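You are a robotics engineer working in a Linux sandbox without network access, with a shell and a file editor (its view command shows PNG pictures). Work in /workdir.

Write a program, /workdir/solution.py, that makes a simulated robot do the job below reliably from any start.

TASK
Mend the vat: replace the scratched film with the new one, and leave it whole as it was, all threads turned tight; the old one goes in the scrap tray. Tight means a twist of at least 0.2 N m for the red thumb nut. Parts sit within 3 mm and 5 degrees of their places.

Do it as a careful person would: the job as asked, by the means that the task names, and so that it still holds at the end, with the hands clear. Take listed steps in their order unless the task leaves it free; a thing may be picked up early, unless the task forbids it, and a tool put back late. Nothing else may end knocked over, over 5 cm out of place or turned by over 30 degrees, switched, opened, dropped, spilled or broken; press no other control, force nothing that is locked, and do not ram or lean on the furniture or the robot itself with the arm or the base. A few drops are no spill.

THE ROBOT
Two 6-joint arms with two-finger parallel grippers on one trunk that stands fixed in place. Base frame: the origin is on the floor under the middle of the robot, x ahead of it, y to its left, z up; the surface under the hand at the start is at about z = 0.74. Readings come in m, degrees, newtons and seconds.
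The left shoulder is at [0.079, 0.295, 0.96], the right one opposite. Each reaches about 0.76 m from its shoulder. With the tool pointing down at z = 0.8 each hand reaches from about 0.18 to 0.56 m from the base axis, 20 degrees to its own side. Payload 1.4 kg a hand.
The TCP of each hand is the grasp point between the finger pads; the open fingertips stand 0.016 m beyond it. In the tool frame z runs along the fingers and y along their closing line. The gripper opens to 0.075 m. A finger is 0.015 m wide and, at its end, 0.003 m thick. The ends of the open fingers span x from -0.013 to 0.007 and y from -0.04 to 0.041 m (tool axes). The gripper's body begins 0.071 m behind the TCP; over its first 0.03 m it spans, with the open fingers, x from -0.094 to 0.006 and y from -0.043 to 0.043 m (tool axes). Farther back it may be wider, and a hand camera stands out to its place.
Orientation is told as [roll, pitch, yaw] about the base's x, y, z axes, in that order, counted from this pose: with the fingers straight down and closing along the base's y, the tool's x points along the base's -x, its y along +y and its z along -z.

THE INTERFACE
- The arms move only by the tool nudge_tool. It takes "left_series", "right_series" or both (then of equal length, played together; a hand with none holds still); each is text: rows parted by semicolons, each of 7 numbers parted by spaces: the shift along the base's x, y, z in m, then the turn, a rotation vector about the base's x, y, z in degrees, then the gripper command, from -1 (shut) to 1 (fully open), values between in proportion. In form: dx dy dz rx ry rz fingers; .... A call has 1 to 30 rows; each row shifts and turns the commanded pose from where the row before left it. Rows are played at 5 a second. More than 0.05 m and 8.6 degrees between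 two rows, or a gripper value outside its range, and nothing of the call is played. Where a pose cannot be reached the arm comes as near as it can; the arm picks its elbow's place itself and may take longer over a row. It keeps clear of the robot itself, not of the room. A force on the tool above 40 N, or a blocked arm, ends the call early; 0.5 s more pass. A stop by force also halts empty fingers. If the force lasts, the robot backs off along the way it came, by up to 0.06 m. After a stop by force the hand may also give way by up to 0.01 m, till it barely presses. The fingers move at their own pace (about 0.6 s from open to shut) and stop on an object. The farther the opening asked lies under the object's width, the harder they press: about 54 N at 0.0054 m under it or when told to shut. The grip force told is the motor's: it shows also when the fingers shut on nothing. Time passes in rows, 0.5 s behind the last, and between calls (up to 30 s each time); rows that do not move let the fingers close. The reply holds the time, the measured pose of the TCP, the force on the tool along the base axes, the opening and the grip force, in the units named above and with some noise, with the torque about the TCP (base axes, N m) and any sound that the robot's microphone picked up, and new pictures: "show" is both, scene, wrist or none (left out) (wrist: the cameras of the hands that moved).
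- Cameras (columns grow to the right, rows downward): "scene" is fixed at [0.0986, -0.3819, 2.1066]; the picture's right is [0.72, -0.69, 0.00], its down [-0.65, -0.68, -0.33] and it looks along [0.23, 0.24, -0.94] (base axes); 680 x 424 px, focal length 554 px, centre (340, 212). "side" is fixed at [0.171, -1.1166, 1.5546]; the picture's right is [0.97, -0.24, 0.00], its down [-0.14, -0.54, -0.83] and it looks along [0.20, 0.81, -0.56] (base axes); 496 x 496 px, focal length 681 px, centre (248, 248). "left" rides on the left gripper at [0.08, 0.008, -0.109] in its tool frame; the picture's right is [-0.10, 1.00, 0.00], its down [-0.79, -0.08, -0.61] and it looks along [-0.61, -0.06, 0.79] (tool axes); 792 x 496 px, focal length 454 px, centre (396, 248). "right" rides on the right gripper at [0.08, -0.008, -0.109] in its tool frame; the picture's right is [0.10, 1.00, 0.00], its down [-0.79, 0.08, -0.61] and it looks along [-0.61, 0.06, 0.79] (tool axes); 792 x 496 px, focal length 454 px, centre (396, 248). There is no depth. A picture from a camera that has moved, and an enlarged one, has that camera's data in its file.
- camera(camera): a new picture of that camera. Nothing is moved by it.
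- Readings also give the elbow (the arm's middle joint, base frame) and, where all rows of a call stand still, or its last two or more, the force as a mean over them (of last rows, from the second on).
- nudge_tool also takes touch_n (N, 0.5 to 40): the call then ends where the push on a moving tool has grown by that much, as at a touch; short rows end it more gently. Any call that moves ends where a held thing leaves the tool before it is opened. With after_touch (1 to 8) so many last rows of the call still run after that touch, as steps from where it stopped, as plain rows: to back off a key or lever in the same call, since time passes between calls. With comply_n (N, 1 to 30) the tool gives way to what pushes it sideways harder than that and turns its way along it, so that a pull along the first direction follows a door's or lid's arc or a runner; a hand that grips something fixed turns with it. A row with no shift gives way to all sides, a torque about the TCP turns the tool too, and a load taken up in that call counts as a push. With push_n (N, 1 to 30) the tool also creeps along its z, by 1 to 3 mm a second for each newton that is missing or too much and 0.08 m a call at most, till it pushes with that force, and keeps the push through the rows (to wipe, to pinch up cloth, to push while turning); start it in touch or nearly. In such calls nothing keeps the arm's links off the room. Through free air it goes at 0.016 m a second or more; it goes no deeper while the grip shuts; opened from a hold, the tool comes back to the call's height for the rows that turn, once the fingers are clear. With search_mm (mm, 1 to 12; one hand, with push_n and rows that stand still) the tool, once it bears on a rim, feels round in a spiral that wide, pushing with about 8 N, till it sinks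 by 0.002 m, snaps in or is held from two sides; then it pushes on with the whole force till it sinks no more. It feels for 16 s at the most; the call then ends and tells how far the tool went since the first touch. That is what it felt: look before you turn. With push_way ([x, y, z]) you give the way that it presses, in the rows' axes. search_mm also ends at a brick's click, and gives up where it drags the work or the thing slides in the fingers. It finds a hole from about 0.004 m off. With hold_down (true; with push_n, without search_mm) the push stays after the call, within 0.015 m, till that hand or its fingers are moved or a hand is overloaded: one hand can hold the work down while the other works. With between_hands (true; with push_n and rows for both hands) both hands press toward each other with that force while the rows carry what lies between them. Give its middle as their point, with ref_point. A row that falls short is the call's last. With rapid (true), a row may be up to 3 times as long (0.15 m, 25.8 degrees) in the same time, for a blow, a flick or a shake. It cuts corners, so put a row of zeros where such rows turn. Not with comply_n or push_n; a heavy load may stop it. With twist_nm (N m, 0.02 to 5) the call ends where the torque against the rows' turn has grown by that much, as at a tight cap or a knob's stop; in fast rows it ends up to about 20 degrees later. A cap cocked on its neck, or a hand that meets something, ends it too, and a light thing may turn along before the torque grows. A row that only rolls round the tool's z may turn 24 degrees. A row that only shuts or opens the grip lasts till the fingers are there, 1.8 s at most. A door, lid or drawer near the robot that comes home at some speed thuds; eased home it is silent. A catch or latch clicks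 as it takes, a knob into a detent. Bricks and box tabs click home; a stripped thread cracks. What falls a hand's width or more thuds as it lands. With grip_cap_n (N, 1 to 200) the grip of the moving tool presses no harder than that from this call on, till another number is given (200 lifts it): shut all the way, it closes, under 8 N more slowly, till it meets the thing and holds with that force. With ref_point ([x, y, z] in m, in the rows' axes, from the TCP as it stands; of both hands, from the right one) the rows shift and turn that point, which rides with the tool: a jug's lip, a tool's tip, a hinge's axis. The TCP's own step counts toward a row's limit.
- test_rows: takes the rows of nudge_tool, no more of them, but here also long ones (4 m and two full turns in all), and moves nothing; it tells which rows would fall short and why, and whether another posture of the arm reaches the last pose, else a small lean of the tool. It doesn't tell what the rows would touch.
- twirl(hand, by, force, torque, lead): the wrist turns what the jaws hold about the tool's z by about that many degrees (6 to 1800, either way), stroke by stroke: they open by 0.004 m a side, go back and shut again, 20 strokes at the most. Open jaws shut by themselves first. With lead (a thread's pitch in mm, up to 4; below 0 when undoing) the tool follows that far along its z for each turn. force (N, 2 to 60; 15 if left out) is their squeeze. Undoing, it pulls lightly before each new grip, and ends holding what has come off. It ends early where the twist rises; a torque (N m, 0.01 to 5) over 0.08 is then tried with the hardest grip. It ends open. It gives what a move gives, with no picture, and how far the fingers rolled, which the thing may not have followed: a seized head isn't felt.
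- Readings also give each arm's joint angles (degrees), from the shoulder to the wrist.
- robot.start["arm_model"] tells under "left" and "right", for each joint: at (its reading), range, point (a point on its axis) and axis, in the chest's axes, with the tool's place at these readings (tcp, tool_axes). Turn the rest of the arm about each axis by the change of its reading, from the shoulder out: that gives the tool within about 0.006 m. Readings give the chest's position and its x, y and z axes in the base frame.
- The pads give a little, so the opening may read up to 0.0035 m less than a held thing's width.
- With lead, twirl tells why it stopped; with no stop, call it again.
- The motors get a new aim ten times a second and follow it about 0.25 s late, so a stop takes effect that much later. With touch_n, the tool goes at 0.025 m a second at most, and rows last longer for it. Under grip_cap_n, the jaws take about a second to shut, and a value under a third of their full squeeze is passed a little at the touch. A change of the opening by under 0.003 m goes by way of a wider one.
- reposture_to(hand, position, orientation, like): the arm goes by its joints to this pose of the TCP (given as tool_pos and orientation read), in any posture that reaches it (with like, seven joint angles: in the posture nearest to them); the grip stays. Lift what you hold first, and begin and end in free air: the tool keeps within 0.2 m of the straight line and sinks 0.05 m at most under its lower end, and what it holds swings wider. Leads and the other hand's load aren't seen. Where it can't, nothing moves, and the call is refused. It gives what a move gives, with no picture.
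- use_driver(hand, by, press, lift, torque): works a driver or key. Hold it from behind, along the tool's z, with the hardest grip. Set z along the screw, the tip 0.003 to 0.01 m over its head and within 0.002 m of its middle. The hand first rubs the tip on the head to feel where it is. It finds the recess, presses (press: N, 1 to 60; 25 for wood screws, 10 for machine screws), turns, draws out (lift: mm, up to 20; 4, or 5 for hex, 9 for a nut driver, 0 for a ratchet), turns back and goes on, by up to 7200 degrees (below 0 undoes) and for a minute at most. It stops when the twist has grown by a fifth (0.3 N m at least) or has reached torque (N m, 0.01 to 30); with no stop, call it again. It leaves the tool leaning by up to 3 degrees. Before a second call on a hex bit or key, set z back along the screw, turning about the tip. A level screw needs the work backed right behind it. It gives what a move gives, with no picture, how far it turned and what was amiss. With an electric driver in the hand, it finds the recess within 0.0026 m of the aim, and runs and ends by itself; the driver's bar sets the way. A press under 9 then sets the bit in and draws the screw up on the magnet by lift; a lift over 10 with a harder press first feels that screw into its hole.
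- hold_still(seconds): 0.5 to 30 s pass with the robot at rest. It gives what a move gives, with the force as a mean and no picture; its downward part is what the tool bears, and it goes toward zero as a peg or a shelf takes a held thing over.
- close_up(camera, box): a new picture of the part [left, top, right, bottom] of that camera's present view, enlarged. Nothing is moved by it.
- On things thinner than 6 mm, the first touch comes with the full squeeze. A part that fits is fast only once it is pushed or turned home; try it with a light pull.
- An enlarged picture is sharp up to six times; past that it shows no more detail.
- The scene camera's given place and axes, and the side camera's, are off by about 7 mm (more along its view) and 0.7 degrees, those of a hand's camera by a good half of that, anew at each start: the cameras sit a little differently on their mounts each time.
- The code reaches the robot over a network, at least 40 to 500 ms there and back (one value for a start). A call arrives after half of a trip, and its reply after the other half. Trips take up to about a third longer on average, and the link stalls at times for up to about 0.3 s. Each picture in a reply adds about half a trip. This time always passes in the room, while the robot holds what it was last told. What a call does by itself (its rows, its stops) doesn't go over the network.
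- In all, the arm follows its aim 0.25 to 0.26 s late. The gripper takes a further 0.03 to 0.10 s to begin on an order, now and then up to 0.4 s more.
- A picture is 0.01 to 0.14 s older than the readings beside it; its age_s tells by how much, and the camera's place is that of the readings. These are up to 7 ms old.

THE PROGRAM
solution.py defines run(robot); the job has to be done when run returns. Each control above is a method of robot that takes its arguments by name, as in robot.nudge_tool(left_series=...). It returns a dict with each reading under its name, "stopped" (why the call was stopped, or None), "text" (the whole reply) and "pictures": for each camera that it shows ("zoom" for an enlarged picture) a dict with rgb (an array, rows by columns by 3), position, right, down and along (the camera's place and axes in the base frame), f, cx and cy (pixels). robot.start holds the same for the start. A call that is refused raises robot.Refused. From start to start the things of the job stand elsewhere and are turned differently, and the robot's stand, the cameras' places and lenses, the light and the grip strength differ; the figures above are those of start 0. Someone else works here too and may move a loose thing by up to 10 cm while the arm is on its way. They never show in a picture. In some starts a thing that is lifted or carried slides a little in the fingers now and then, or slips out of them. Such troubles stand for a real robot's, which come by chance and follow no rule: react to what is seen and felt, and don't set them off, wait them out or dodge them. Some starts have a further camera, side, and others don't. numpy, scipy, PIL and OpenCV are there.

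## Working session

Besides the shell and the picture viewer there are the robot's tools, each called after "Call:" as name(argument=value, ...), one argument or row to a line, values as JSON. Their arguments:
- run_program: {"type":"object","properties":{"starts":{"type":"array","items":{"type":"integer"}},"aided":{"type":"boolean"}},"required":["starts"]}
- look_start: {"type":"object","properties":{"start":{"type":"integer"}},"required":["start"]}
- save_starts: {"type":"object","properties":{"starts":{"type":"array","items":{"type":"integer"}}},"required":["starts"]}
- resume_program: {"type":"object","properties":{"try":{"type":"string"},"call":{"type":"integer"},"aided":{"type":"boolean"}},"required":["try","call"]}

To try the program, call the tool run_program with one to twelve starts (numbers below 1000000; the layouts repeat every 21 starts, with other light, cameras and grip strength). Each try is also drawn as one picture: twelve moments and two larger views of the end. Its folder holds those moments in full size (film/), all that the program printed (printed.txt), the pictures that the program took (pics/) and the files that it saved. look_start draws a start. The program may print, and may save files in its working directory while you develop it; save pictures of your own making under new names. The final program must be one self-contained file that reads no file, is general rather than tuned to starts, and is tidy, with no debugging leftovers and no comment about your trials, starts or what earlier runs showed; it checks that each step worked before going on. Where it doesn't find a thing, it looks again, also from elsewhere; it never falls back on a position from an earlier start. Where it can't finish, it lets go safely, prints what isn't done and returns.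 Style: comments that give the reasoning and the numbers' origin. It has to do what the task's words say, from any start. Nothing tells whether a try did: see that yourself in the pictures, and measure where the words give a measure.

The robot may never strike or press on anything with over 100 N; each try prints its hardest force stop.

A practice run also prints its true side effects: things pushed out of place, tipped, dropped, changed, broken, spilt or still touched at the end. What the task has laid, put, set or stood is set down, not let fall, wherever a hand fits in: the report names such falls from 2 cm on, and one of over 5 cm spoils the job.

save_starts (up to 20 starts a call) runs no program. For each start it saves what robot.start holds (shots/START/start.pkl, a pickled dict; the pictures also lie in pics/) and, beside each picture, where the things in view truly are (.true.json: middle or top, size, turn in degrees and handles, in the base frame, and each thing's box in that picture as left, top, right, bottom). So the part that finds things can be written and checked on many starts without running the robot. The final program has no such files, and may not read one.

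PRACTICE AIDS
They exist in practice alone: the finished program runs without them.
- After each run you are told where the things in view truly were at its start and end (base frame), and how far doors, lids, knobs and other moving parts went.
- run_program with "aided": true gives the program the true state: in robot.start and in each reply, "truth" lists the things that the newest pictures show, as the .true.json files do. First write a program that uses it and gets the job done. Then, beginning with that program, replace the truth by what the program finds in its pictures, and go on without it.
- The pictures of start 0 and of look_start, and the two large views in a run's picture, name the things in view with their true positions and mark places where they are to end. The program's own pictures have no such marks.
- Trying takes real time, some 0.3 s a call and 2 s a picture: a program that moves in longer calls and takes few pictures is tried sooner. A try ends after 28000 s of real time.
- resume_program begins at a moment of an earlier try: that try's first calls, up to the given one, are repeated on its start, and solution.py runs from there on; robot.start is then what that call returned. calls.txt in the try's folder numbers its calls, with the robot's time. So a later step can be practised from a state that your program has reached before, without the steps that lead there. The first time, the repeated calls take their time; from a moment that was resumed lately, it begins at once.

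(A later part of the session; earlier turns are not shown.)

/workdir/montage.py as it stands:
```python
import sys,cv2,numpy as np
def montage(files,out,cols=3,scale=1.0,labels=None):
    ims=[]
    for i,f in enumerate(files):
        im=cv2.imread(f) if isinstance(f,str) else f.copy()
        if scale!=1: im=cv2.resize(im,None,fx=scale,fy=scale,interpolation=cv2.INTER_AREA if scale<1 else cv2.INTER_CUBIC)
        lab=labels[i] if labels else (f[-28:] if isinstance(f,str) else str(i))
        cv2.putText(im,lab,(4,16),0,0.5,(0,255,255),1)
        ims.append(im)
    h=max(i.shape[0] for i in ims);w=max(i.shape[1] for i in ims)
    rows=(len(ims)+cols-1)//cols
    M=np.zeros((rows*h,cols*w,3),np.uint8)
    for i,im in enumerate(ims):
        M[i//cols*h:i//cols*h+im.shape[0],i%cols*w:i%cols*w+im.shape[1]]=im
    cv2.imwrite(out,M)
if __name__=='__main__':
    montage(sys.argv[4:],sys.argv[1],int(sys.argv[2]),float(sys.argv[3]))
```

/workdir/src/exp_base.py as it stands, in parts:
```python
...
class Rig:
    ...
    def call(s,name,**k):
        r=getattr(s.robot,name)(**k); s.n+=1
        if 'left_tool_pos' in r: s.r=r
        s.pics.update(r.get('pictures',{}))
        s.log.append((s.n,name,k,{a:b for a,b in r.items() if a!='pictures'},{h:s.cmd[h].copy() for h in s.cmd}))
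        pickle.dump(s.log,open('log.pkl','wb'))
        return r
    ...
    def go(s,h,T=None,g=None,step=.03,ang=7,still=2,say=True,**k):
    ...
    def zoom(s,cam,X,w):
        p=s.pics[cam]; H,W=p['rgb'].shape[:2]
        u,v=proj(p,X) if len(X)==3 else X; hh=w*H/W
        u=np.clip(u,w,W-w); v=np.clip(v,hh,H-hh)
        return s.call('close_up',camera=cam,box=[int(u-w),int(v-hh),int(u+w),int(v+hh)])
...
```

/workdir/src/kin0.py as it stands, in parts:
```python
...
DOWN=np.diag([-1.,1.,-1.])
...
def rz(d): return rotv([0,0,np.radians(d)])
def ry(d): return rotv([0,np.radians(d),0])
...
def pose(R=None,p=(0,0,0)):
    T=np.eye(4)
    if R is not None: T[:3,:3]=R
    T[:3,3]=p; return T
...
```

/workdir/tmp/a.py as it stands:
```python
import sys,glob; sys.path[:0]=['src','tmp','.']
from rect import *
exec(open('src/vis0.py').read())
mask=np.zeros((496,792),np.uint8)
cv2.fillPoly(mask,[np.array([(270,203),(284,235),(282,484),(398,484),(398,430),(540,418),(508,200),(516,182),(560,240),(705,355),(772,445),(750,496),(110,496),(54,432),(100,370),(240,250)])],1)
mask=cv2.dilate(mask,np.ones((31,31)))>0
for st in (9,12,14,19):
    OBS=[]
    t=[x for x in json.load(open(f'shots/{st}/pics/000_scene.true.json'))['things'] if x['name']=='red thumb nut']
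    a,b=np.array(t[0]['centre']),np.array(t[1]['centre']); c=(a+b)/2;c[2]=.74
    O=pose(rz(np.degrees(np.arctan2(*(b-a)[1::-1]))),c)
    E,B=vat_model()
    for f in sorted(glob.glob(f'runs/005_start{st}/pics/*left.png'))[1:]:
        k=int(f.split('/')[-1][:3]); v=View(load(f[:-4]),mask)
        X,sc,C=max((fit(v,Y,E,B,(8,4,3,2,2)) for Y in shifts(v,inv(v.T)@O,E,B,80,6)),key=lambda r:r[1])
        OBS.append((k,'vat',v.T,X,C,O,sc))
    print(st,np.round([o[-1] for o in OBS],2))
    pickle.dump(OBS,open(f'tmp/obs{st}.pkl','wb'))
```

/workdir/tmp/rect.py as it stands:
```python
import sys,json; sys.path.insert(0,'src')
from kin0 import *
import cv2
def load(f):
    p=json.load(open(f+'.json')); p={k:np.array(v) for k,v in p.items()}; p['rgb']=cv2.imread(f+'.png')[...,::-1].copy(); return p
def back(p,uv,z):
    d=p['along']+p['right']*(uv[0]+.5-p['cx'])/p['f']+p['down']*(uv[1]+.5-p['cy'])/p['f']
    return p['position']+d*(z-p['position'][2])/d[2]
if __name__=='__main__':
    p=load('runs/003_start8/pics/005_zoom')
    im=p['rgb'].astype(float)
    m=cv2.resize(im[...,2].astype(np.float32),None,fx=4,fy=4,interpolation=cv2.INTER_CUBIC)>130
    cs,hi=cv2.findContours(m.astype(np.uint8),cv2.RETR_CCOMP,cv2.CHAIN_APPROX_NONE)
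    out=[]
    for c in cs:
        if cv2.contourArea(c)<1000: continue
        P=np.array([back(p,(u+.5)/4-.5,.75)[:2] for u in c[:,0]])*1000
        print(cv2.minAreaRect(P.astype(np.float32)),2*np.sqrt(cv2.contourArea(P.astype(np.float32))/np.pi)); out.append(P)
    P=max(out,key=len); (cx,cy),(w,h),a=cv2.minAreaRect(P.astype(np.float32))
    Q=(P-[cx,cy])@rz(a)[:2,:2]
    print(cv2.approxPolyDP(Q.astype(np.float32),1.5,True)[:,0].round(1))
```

View /workdir/tmp/m1.jpg

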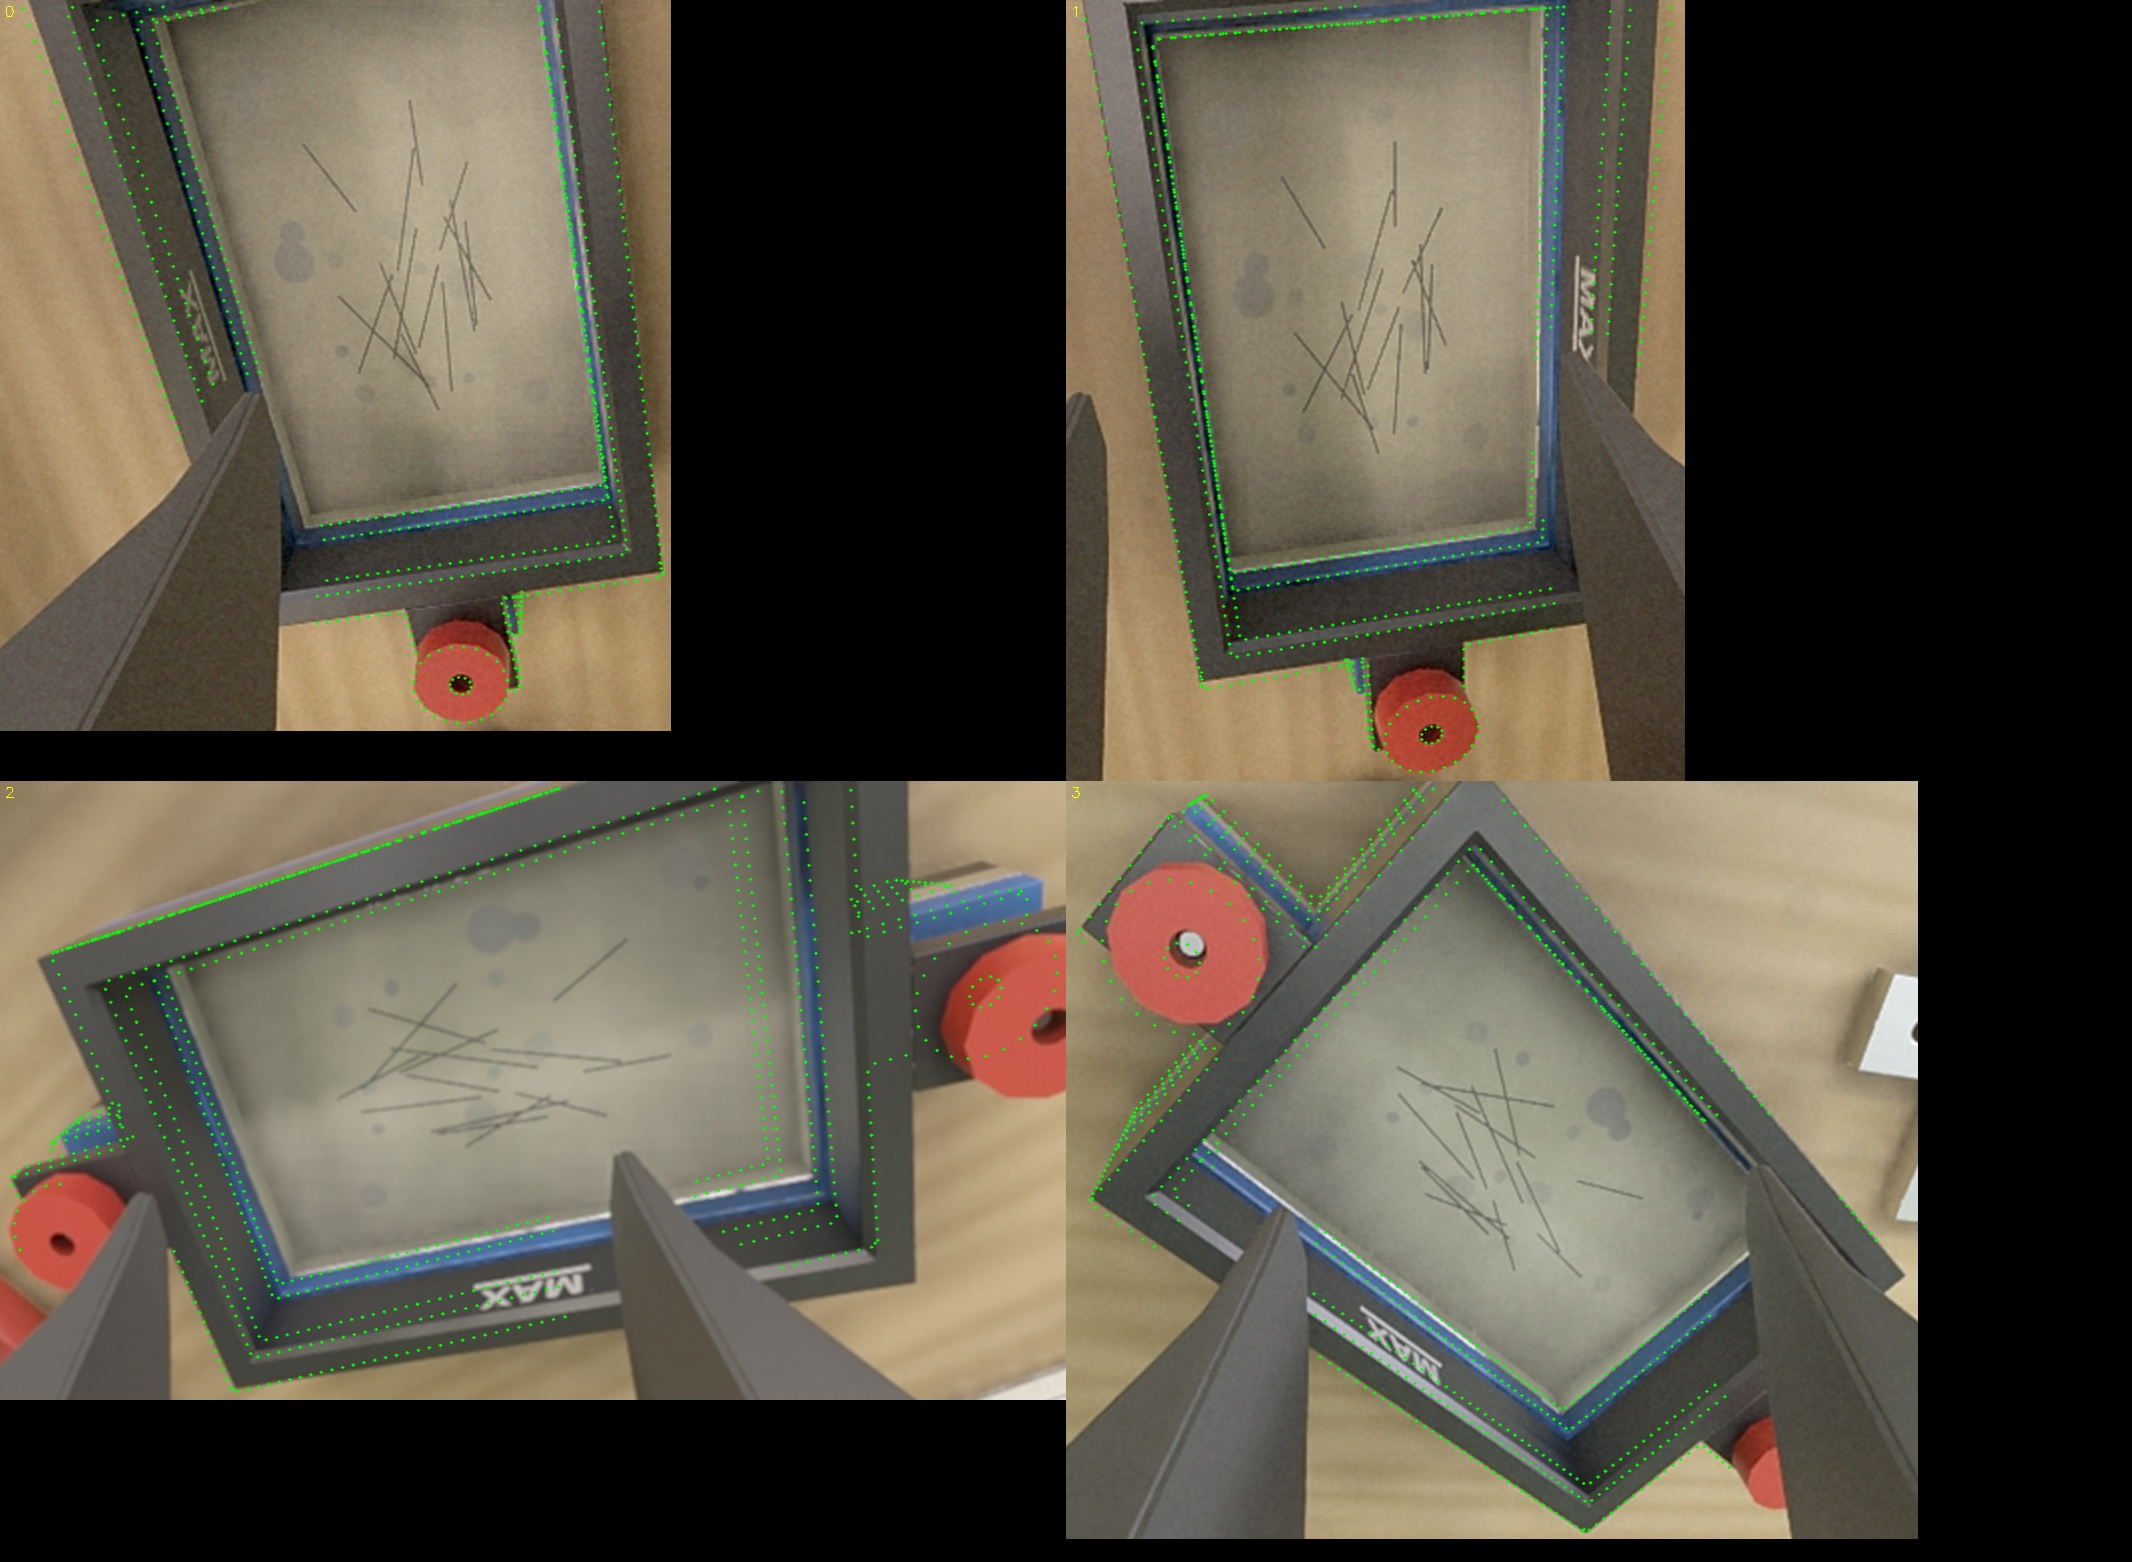

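```bash
cd /workdir; cat > tmp/d.py <<'E'
exec(open('tmp/a.py').read().split('for st in')[0])
from montage import montage
np.set_printoptions(precision=2,suppress=True,linewidth=170)
def feats(rgb):
    l=np.log(cv2.GaussianBlur(rgb.astype(np.float32),(0,0),.8)+8)
    return np.dstack([l.mean(2),l[...,2]-l[...,0],l[...,0]-l[...,1]])
W={}
for st in range(40):
    s=pickle.load(open(f'shots/{st}/start.pkl','rb'))
    for c,p in s['pictures'].items():
        F=feats(p['rgb']); m=(F[...,1]<-.3)&(F[...,2]<.4)&(F[...,2]>.08)&(F[...,0]>4.3)
        W.setdefault(c,[]).append(np.r_[np.median(F[m],0),m.mean(),np.std((p['rgb'][...,1]-cv2.GaussianBlur(p['rgb'][...,1].astype(np.float32),(0,0),1))[cv2.erode(m.astype('uint8'),np.ones((7,7)))>0])])
for c in W: print(c,np.percentile(W[c],[0,10,50,90,100],axis=0).T.tolist().__repr__()[:0],*np.percentile(W[c],[0,10,50,90,100],axis=0).T)
w=np.array(W['left']); idx=[w[:,0].argmin(),w[:,0].argmax(),w[:,1].argmin(),w[:,1].argmax(),w[:,2].argmin(),w[:,2].argmax(),w[:,4].argmax(),w[:,4].argmin(),1,5,6,13]
montage([f'shots/{i}/pics/000_left.png' for i in idx],'tmp/m1.jpg',4,.6)
E
python3 tmp/d.py
```

```text
scene  [4.62 4.69 4.79 4.94 4.98] [-0.61 -0.56 -0.48 -0.42 -0.39] [0.09 0.13 0.16 0.19 0.24] [0.19 0.3  0.38 0.45 0.49] [1.27 1.64 2.2  2.89 3.66]
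right  [4.5  4.69 4.84 5.03 5.13] [-0.69 -0.61 -0.51 -0.43 -0.37] [0.11 0.13 0.16 0.2  0.26] [0.23 0.26 0.42 0.57 0.59] [0.74 0.88 1.3  1.77 2.04]
left  [4.67 4.76 4.86 5.   5.03] [-0.64 -0.6  -0.48 -0.44 -0.37] [0.1  0.12 0.16 0.21 0.22] [0.38 0.42 0.52 0.6  0.63] [0.79 0.84 1.26 1.97 2.18]
side  [4.57 4.68 4.83 4.96 5.11] [-0.62 -0.59 -0.49 -0.42 -0.37] [0.09 0.13 0.16 0.19 0.22] [0.02 0.26 0.33 0.44 0.48] [1.33 1.63 2.1  3.01 3.67]
```

View /workdir/tmp/m1.jpg

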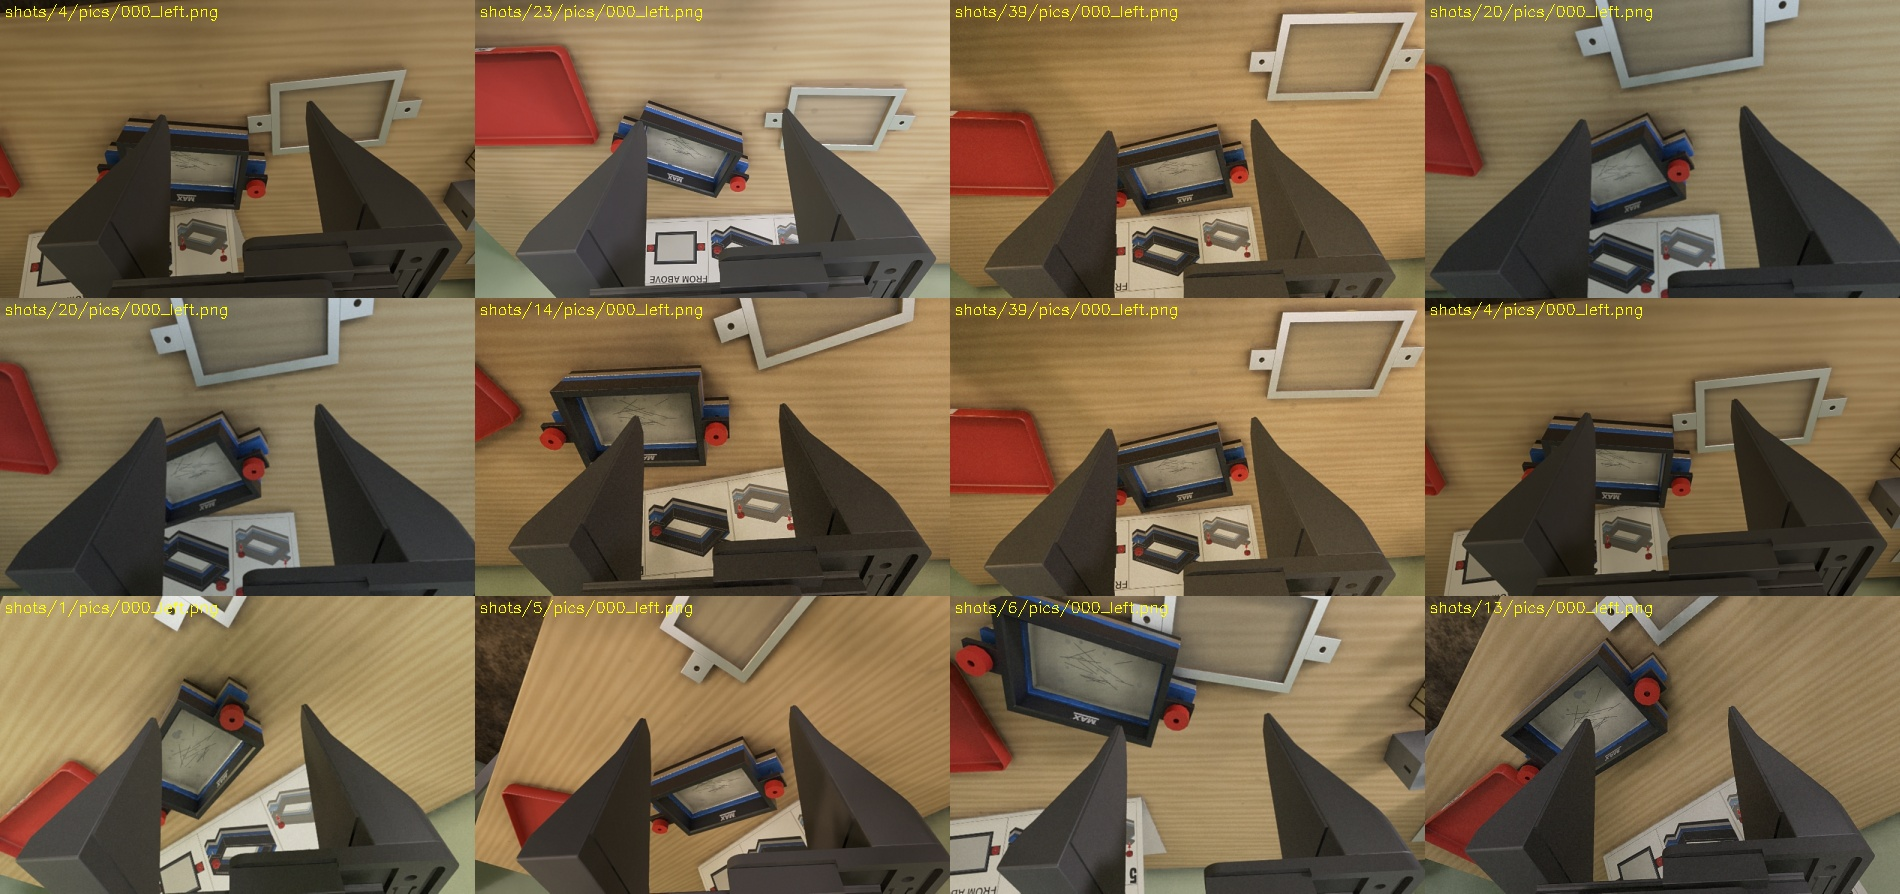

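```bash
cd /workdir
sed -i 's/^np.set_printoptions.*/&\nLOGF=open("out.txt","w")\ndef print(*a): LOGF.write(" ".join(str(x) for x in a)+"\\n"); LOGF.flush()/' src/exp_base.py
cat > tmp/e.py <<'E'
def run(robot):
    g=Rig(robot)
    g.go('left',pose(DOWN,[.33,.10,.88]),g=-.6)
    g.go('right',pose(rz(90)@DOWN,[.33,-.15,.92]))
    g.go('right',pose(rz(90)@ry(-52)@DOWN,[.33,-.10,.93]),show='wrist')
    g.zoom('right',(.33,.1,.89),130)
    g.go('left',pose(rz(90)@DOWN,[.33,.10,.88]) if 0 else pose(rz(-90)@DOWN,[.33,.10,.88]))
    g.call('camera',camera='right')
    g.zoom('right',(.33,.1,.89),130)
    r=g.call('test_rows',left_series='0 0.2 0 0 0 0 1;-0.1 0 0 0 0 0 1;0 0 -0.11 0 0 0 1;-0.02 0 0 0 0 0 1;-0.02 0 0 0 0 0 1;-0.02 0 0 0 0 0 1;0 0 0 0 0 60 1');print(r['text'],r.keys())
    g.go('right',pose(rz(90)@DOWN,[.33,-.2,.92]))
    g.go('left',pose(DOWN,[.38,.36,.86]))
    for o in (1,0,-1): g.go('left',pose(ry(25)@DOWN,[.38,.42,.86]),g=o,still=4,show='wrist')
    for o in (1,0,-1): g.go('right',pose(rz(-10)@ry(25)@DOWN,[.38,-.2,.84]),g=o,still=4,show='wrist')
E
cat src/kin0.py src/exp_base.py tmp/e.py > solution.py
```

```text
(no output)
```

Call:
run_program(
  starts=[8],
  aided=true,
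)

```text
start 8: the program ran to its end; ended at 32 s after 16 calls; force stops 0; side effects: none; picture: runs/006_start8/film.png
truly, at the start (base frame, m): vat bottom frame middle [0.49, 0.101, 0.774], turned -74.0 degrees; new film middle [0.294, 0.333, 0.745], turned -83.0 degrees; sealing ring middle [0.49, 0.101, 0.765], turned -74.0 degrees; vat wall middle [0.49, 0.101, 0.784], turned -74.0 degrees; red thumb nut middle [0.463, 0.199, 0.805], turned -74.0 degrees; red thumb nut middle [0.518, 0.002, 0.805], turned -74.0 degrees; scratched film middle [0.49, 0.101, 0.755], turned -74.0 degrees; scrap tray top [0.409, -0.209, 0.744], turned -100.0 degrees; scrap tray middle [0.409, -0.209, 0.752], turned -100.0 degrees; vat leaflet middle [0.726, 0.012, 0.873], turned -85.0 degrees
truly, at the end (base frame, m): vat bottom frame middle [0.49, 0.101, 0.774], turned -74.0 degrees; new film middle [0.294, 0.333, 0.745], turned -83.0 degrees; sealing ring middle [0.49, 0.101, 0.765], turned -74.0 degrees; vat wall middle [0.49, 0.101, 0.784], turned -74.0 degrees; red thumb nut middle [0.463, 0.199, 0.805], turned -74.0 degrees; red thumb nut middle [0.518, 0.002, 0.805], turned -74.0 degrees; scratched film middle [0.49, 0.101, 0.755], turned -74.0 degrees; scrap tray top [0.409, -0.209, 0.744], turned -100.0 degrees; scrap tray middle [0.409, -0.209, 0.752], turned -100.0 degrees; keep roof middle [0.35, 0.63, 0.765], turned -86.0 degrees; timbered storey middle [0.44, 0.63, 0.763], turned -98.0 degrees; yellow flag middle [0.265, 0.628, 0.765], turned -90.0 degrees; square keep middle [0.53, 0.63, 0.777], turned -84.0 degrees; plain wall middle [0.405, 0.755, 0.766], turned -94.0 degrees; plain wall middle [0.335, 0.755, 0.766], turned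 -87.0 degrees; plain wall middle [0.475, 0.755, 0.766], turned -88.0 degrees
```

```bash
cd /workdir; D=$(ls -d runs/* | tail -1); cut -c1-420 $D/out.txt | sed 's/  */ /g'; ls $D/pics/*.png | tail -10 | tr '\n' ' '; python3 -c "
import cv2,glob
from montage import montage
f=sorted(glob.glob('$D/pics/*.png'))[4:]
ims=[(255*(cv2.imread(x)/255.)**.6).astype('uint8') for x in f]
montage([ims[i] for i in (0,1,2,3,4,6,7,9)],'tmp/m1.jpg',2,1)"
```

```text
1 l t 2.2 p [0.332 0.1022 0.8834] err [2. 2.2 3.4] [-0.2 -0.1 0.1] F [-1.2, 0.3, 0.6] [-0.01, 0.03, -0.02] o 0.0152 0.1 
2 r t 5.8 p [ 0.3292 -0.1501 0.9206] err [-0.8 -0.1 0.6] [-0.2 0.2 -0.2] F [0.3, 0.2, 0.4] [0.02, 0.01, -0.04] o 0.075 0.1 
3 r t 8.3 p [ 0.3304 -0.1001 0.9294] err [ 0.4 -0.1 -0.6] [-0.3 -0.1 0. ] F [0.9, 0.8, 0.1] [-0.02, 0.02, 0.0] o 0.075 0.0 
5 l t 12.0 p [0.3298 0.101 0.8788] err [-0.2 1. -1.2] [0.1 0.2 0.5] F [0.3, -0.6, 0.4] [0.01, 0.01, 0.01] o 0.0152 0.2 
left hand would fall short: row 5, 6, 7 (row 5: the arm would meet the robot's body; short by 0.018 m and 0.0 degrees; no clear posture reaches the last pose from here; it does with the tool turned by [-8.0, 29.0, 0.0] degrees about the base axes) dict_keys(['stopped', 'text', 'left hand would fall short', 'truth', 'pictures'])
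9 r t 14.8 p [ 0.329 -0.2019 0.92 ] err [-1. -1.9 0. ] [ 0.3 -0.1 0.1] F [-0.8, 0.6, -0.2] [0.04, 0.0, 0.06] o 0.075 0.2 
10 l t 18.3 p [0.3788 0.3594 0.8622] err [-1.2 -0.6 2.2] [ 0.3 -0.1 -0.4] F [-0.9, 0.0, -1.7] [0.04, 0.0, 0.03] o 0.0152 0.0 
11 l t 20.5 p [0.3778 0.4179 0.8616] err [-2.2 -2.1 1.6] [ 0.1 -0.3 0.2] F [-1.3, -0.4, 0.4] [-0.01, -0.02, 0.01] o 0.075 0.0 
12 l t 22.3 p [0.3791 0.4185 0.8616] err [-0.9 -1.5 1.6] [-0.1 -0.1 -0.1] F [0.3, -0.6, 0.0] [-0.01, -0.01, -0.01] o 0.038 0.1 
13 l t 24.1 p [0.3793 0.4186 0.8615] err [-0.7 -1.4 1.5] [-0.1 -0.2 -0.1] F [0.5, 0.1, 0.6] [0.05, -0.03, 0.01] o 0.0 43.7 
14 r t 28.4 p [ 0.3795 -0.2017 0.8421] err [-0.5 -1.7 2.1] [-0.1 -0.5 0.5] F [0.3, 0.6, 0.4] [-0.03, 0.0, 0.0] o 0.075 0.0 
15 r t 30.2 p [ 0.3792 -0.2016 0.8421] err [-0.8 -1.6 2.1] [-0.2 -0.3 0.4] F [-0.5, 0.4, 0.4] [0.02, 0.0, 0.01] o 0.038 0.1 
16 r t 32.2 p [ 0.3794 -0.2014 0.8423] err [-0.6 -1.4 2.3] [ 0.1 -0.2 0.2] F [0.4, 0.1, 0.3] [-0.03, 0.0, -0.02] o 0.0 43.9 
runs/006_start8/pics/004_right.png runs/006_start8/pics/005_zoom.png runs/006_start8/pics/008_right.png runs/006_start8/pics/009_zoom.png runs/006_start8/pics/014_left.png runs/006_start8/pics/015_left.png runs/006_start8/pics/016_left.png runs/006_start8/pics/018_right.png runs/006_start8/pics/019_right.png runs/006_start8/pics/021_right.png 
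```

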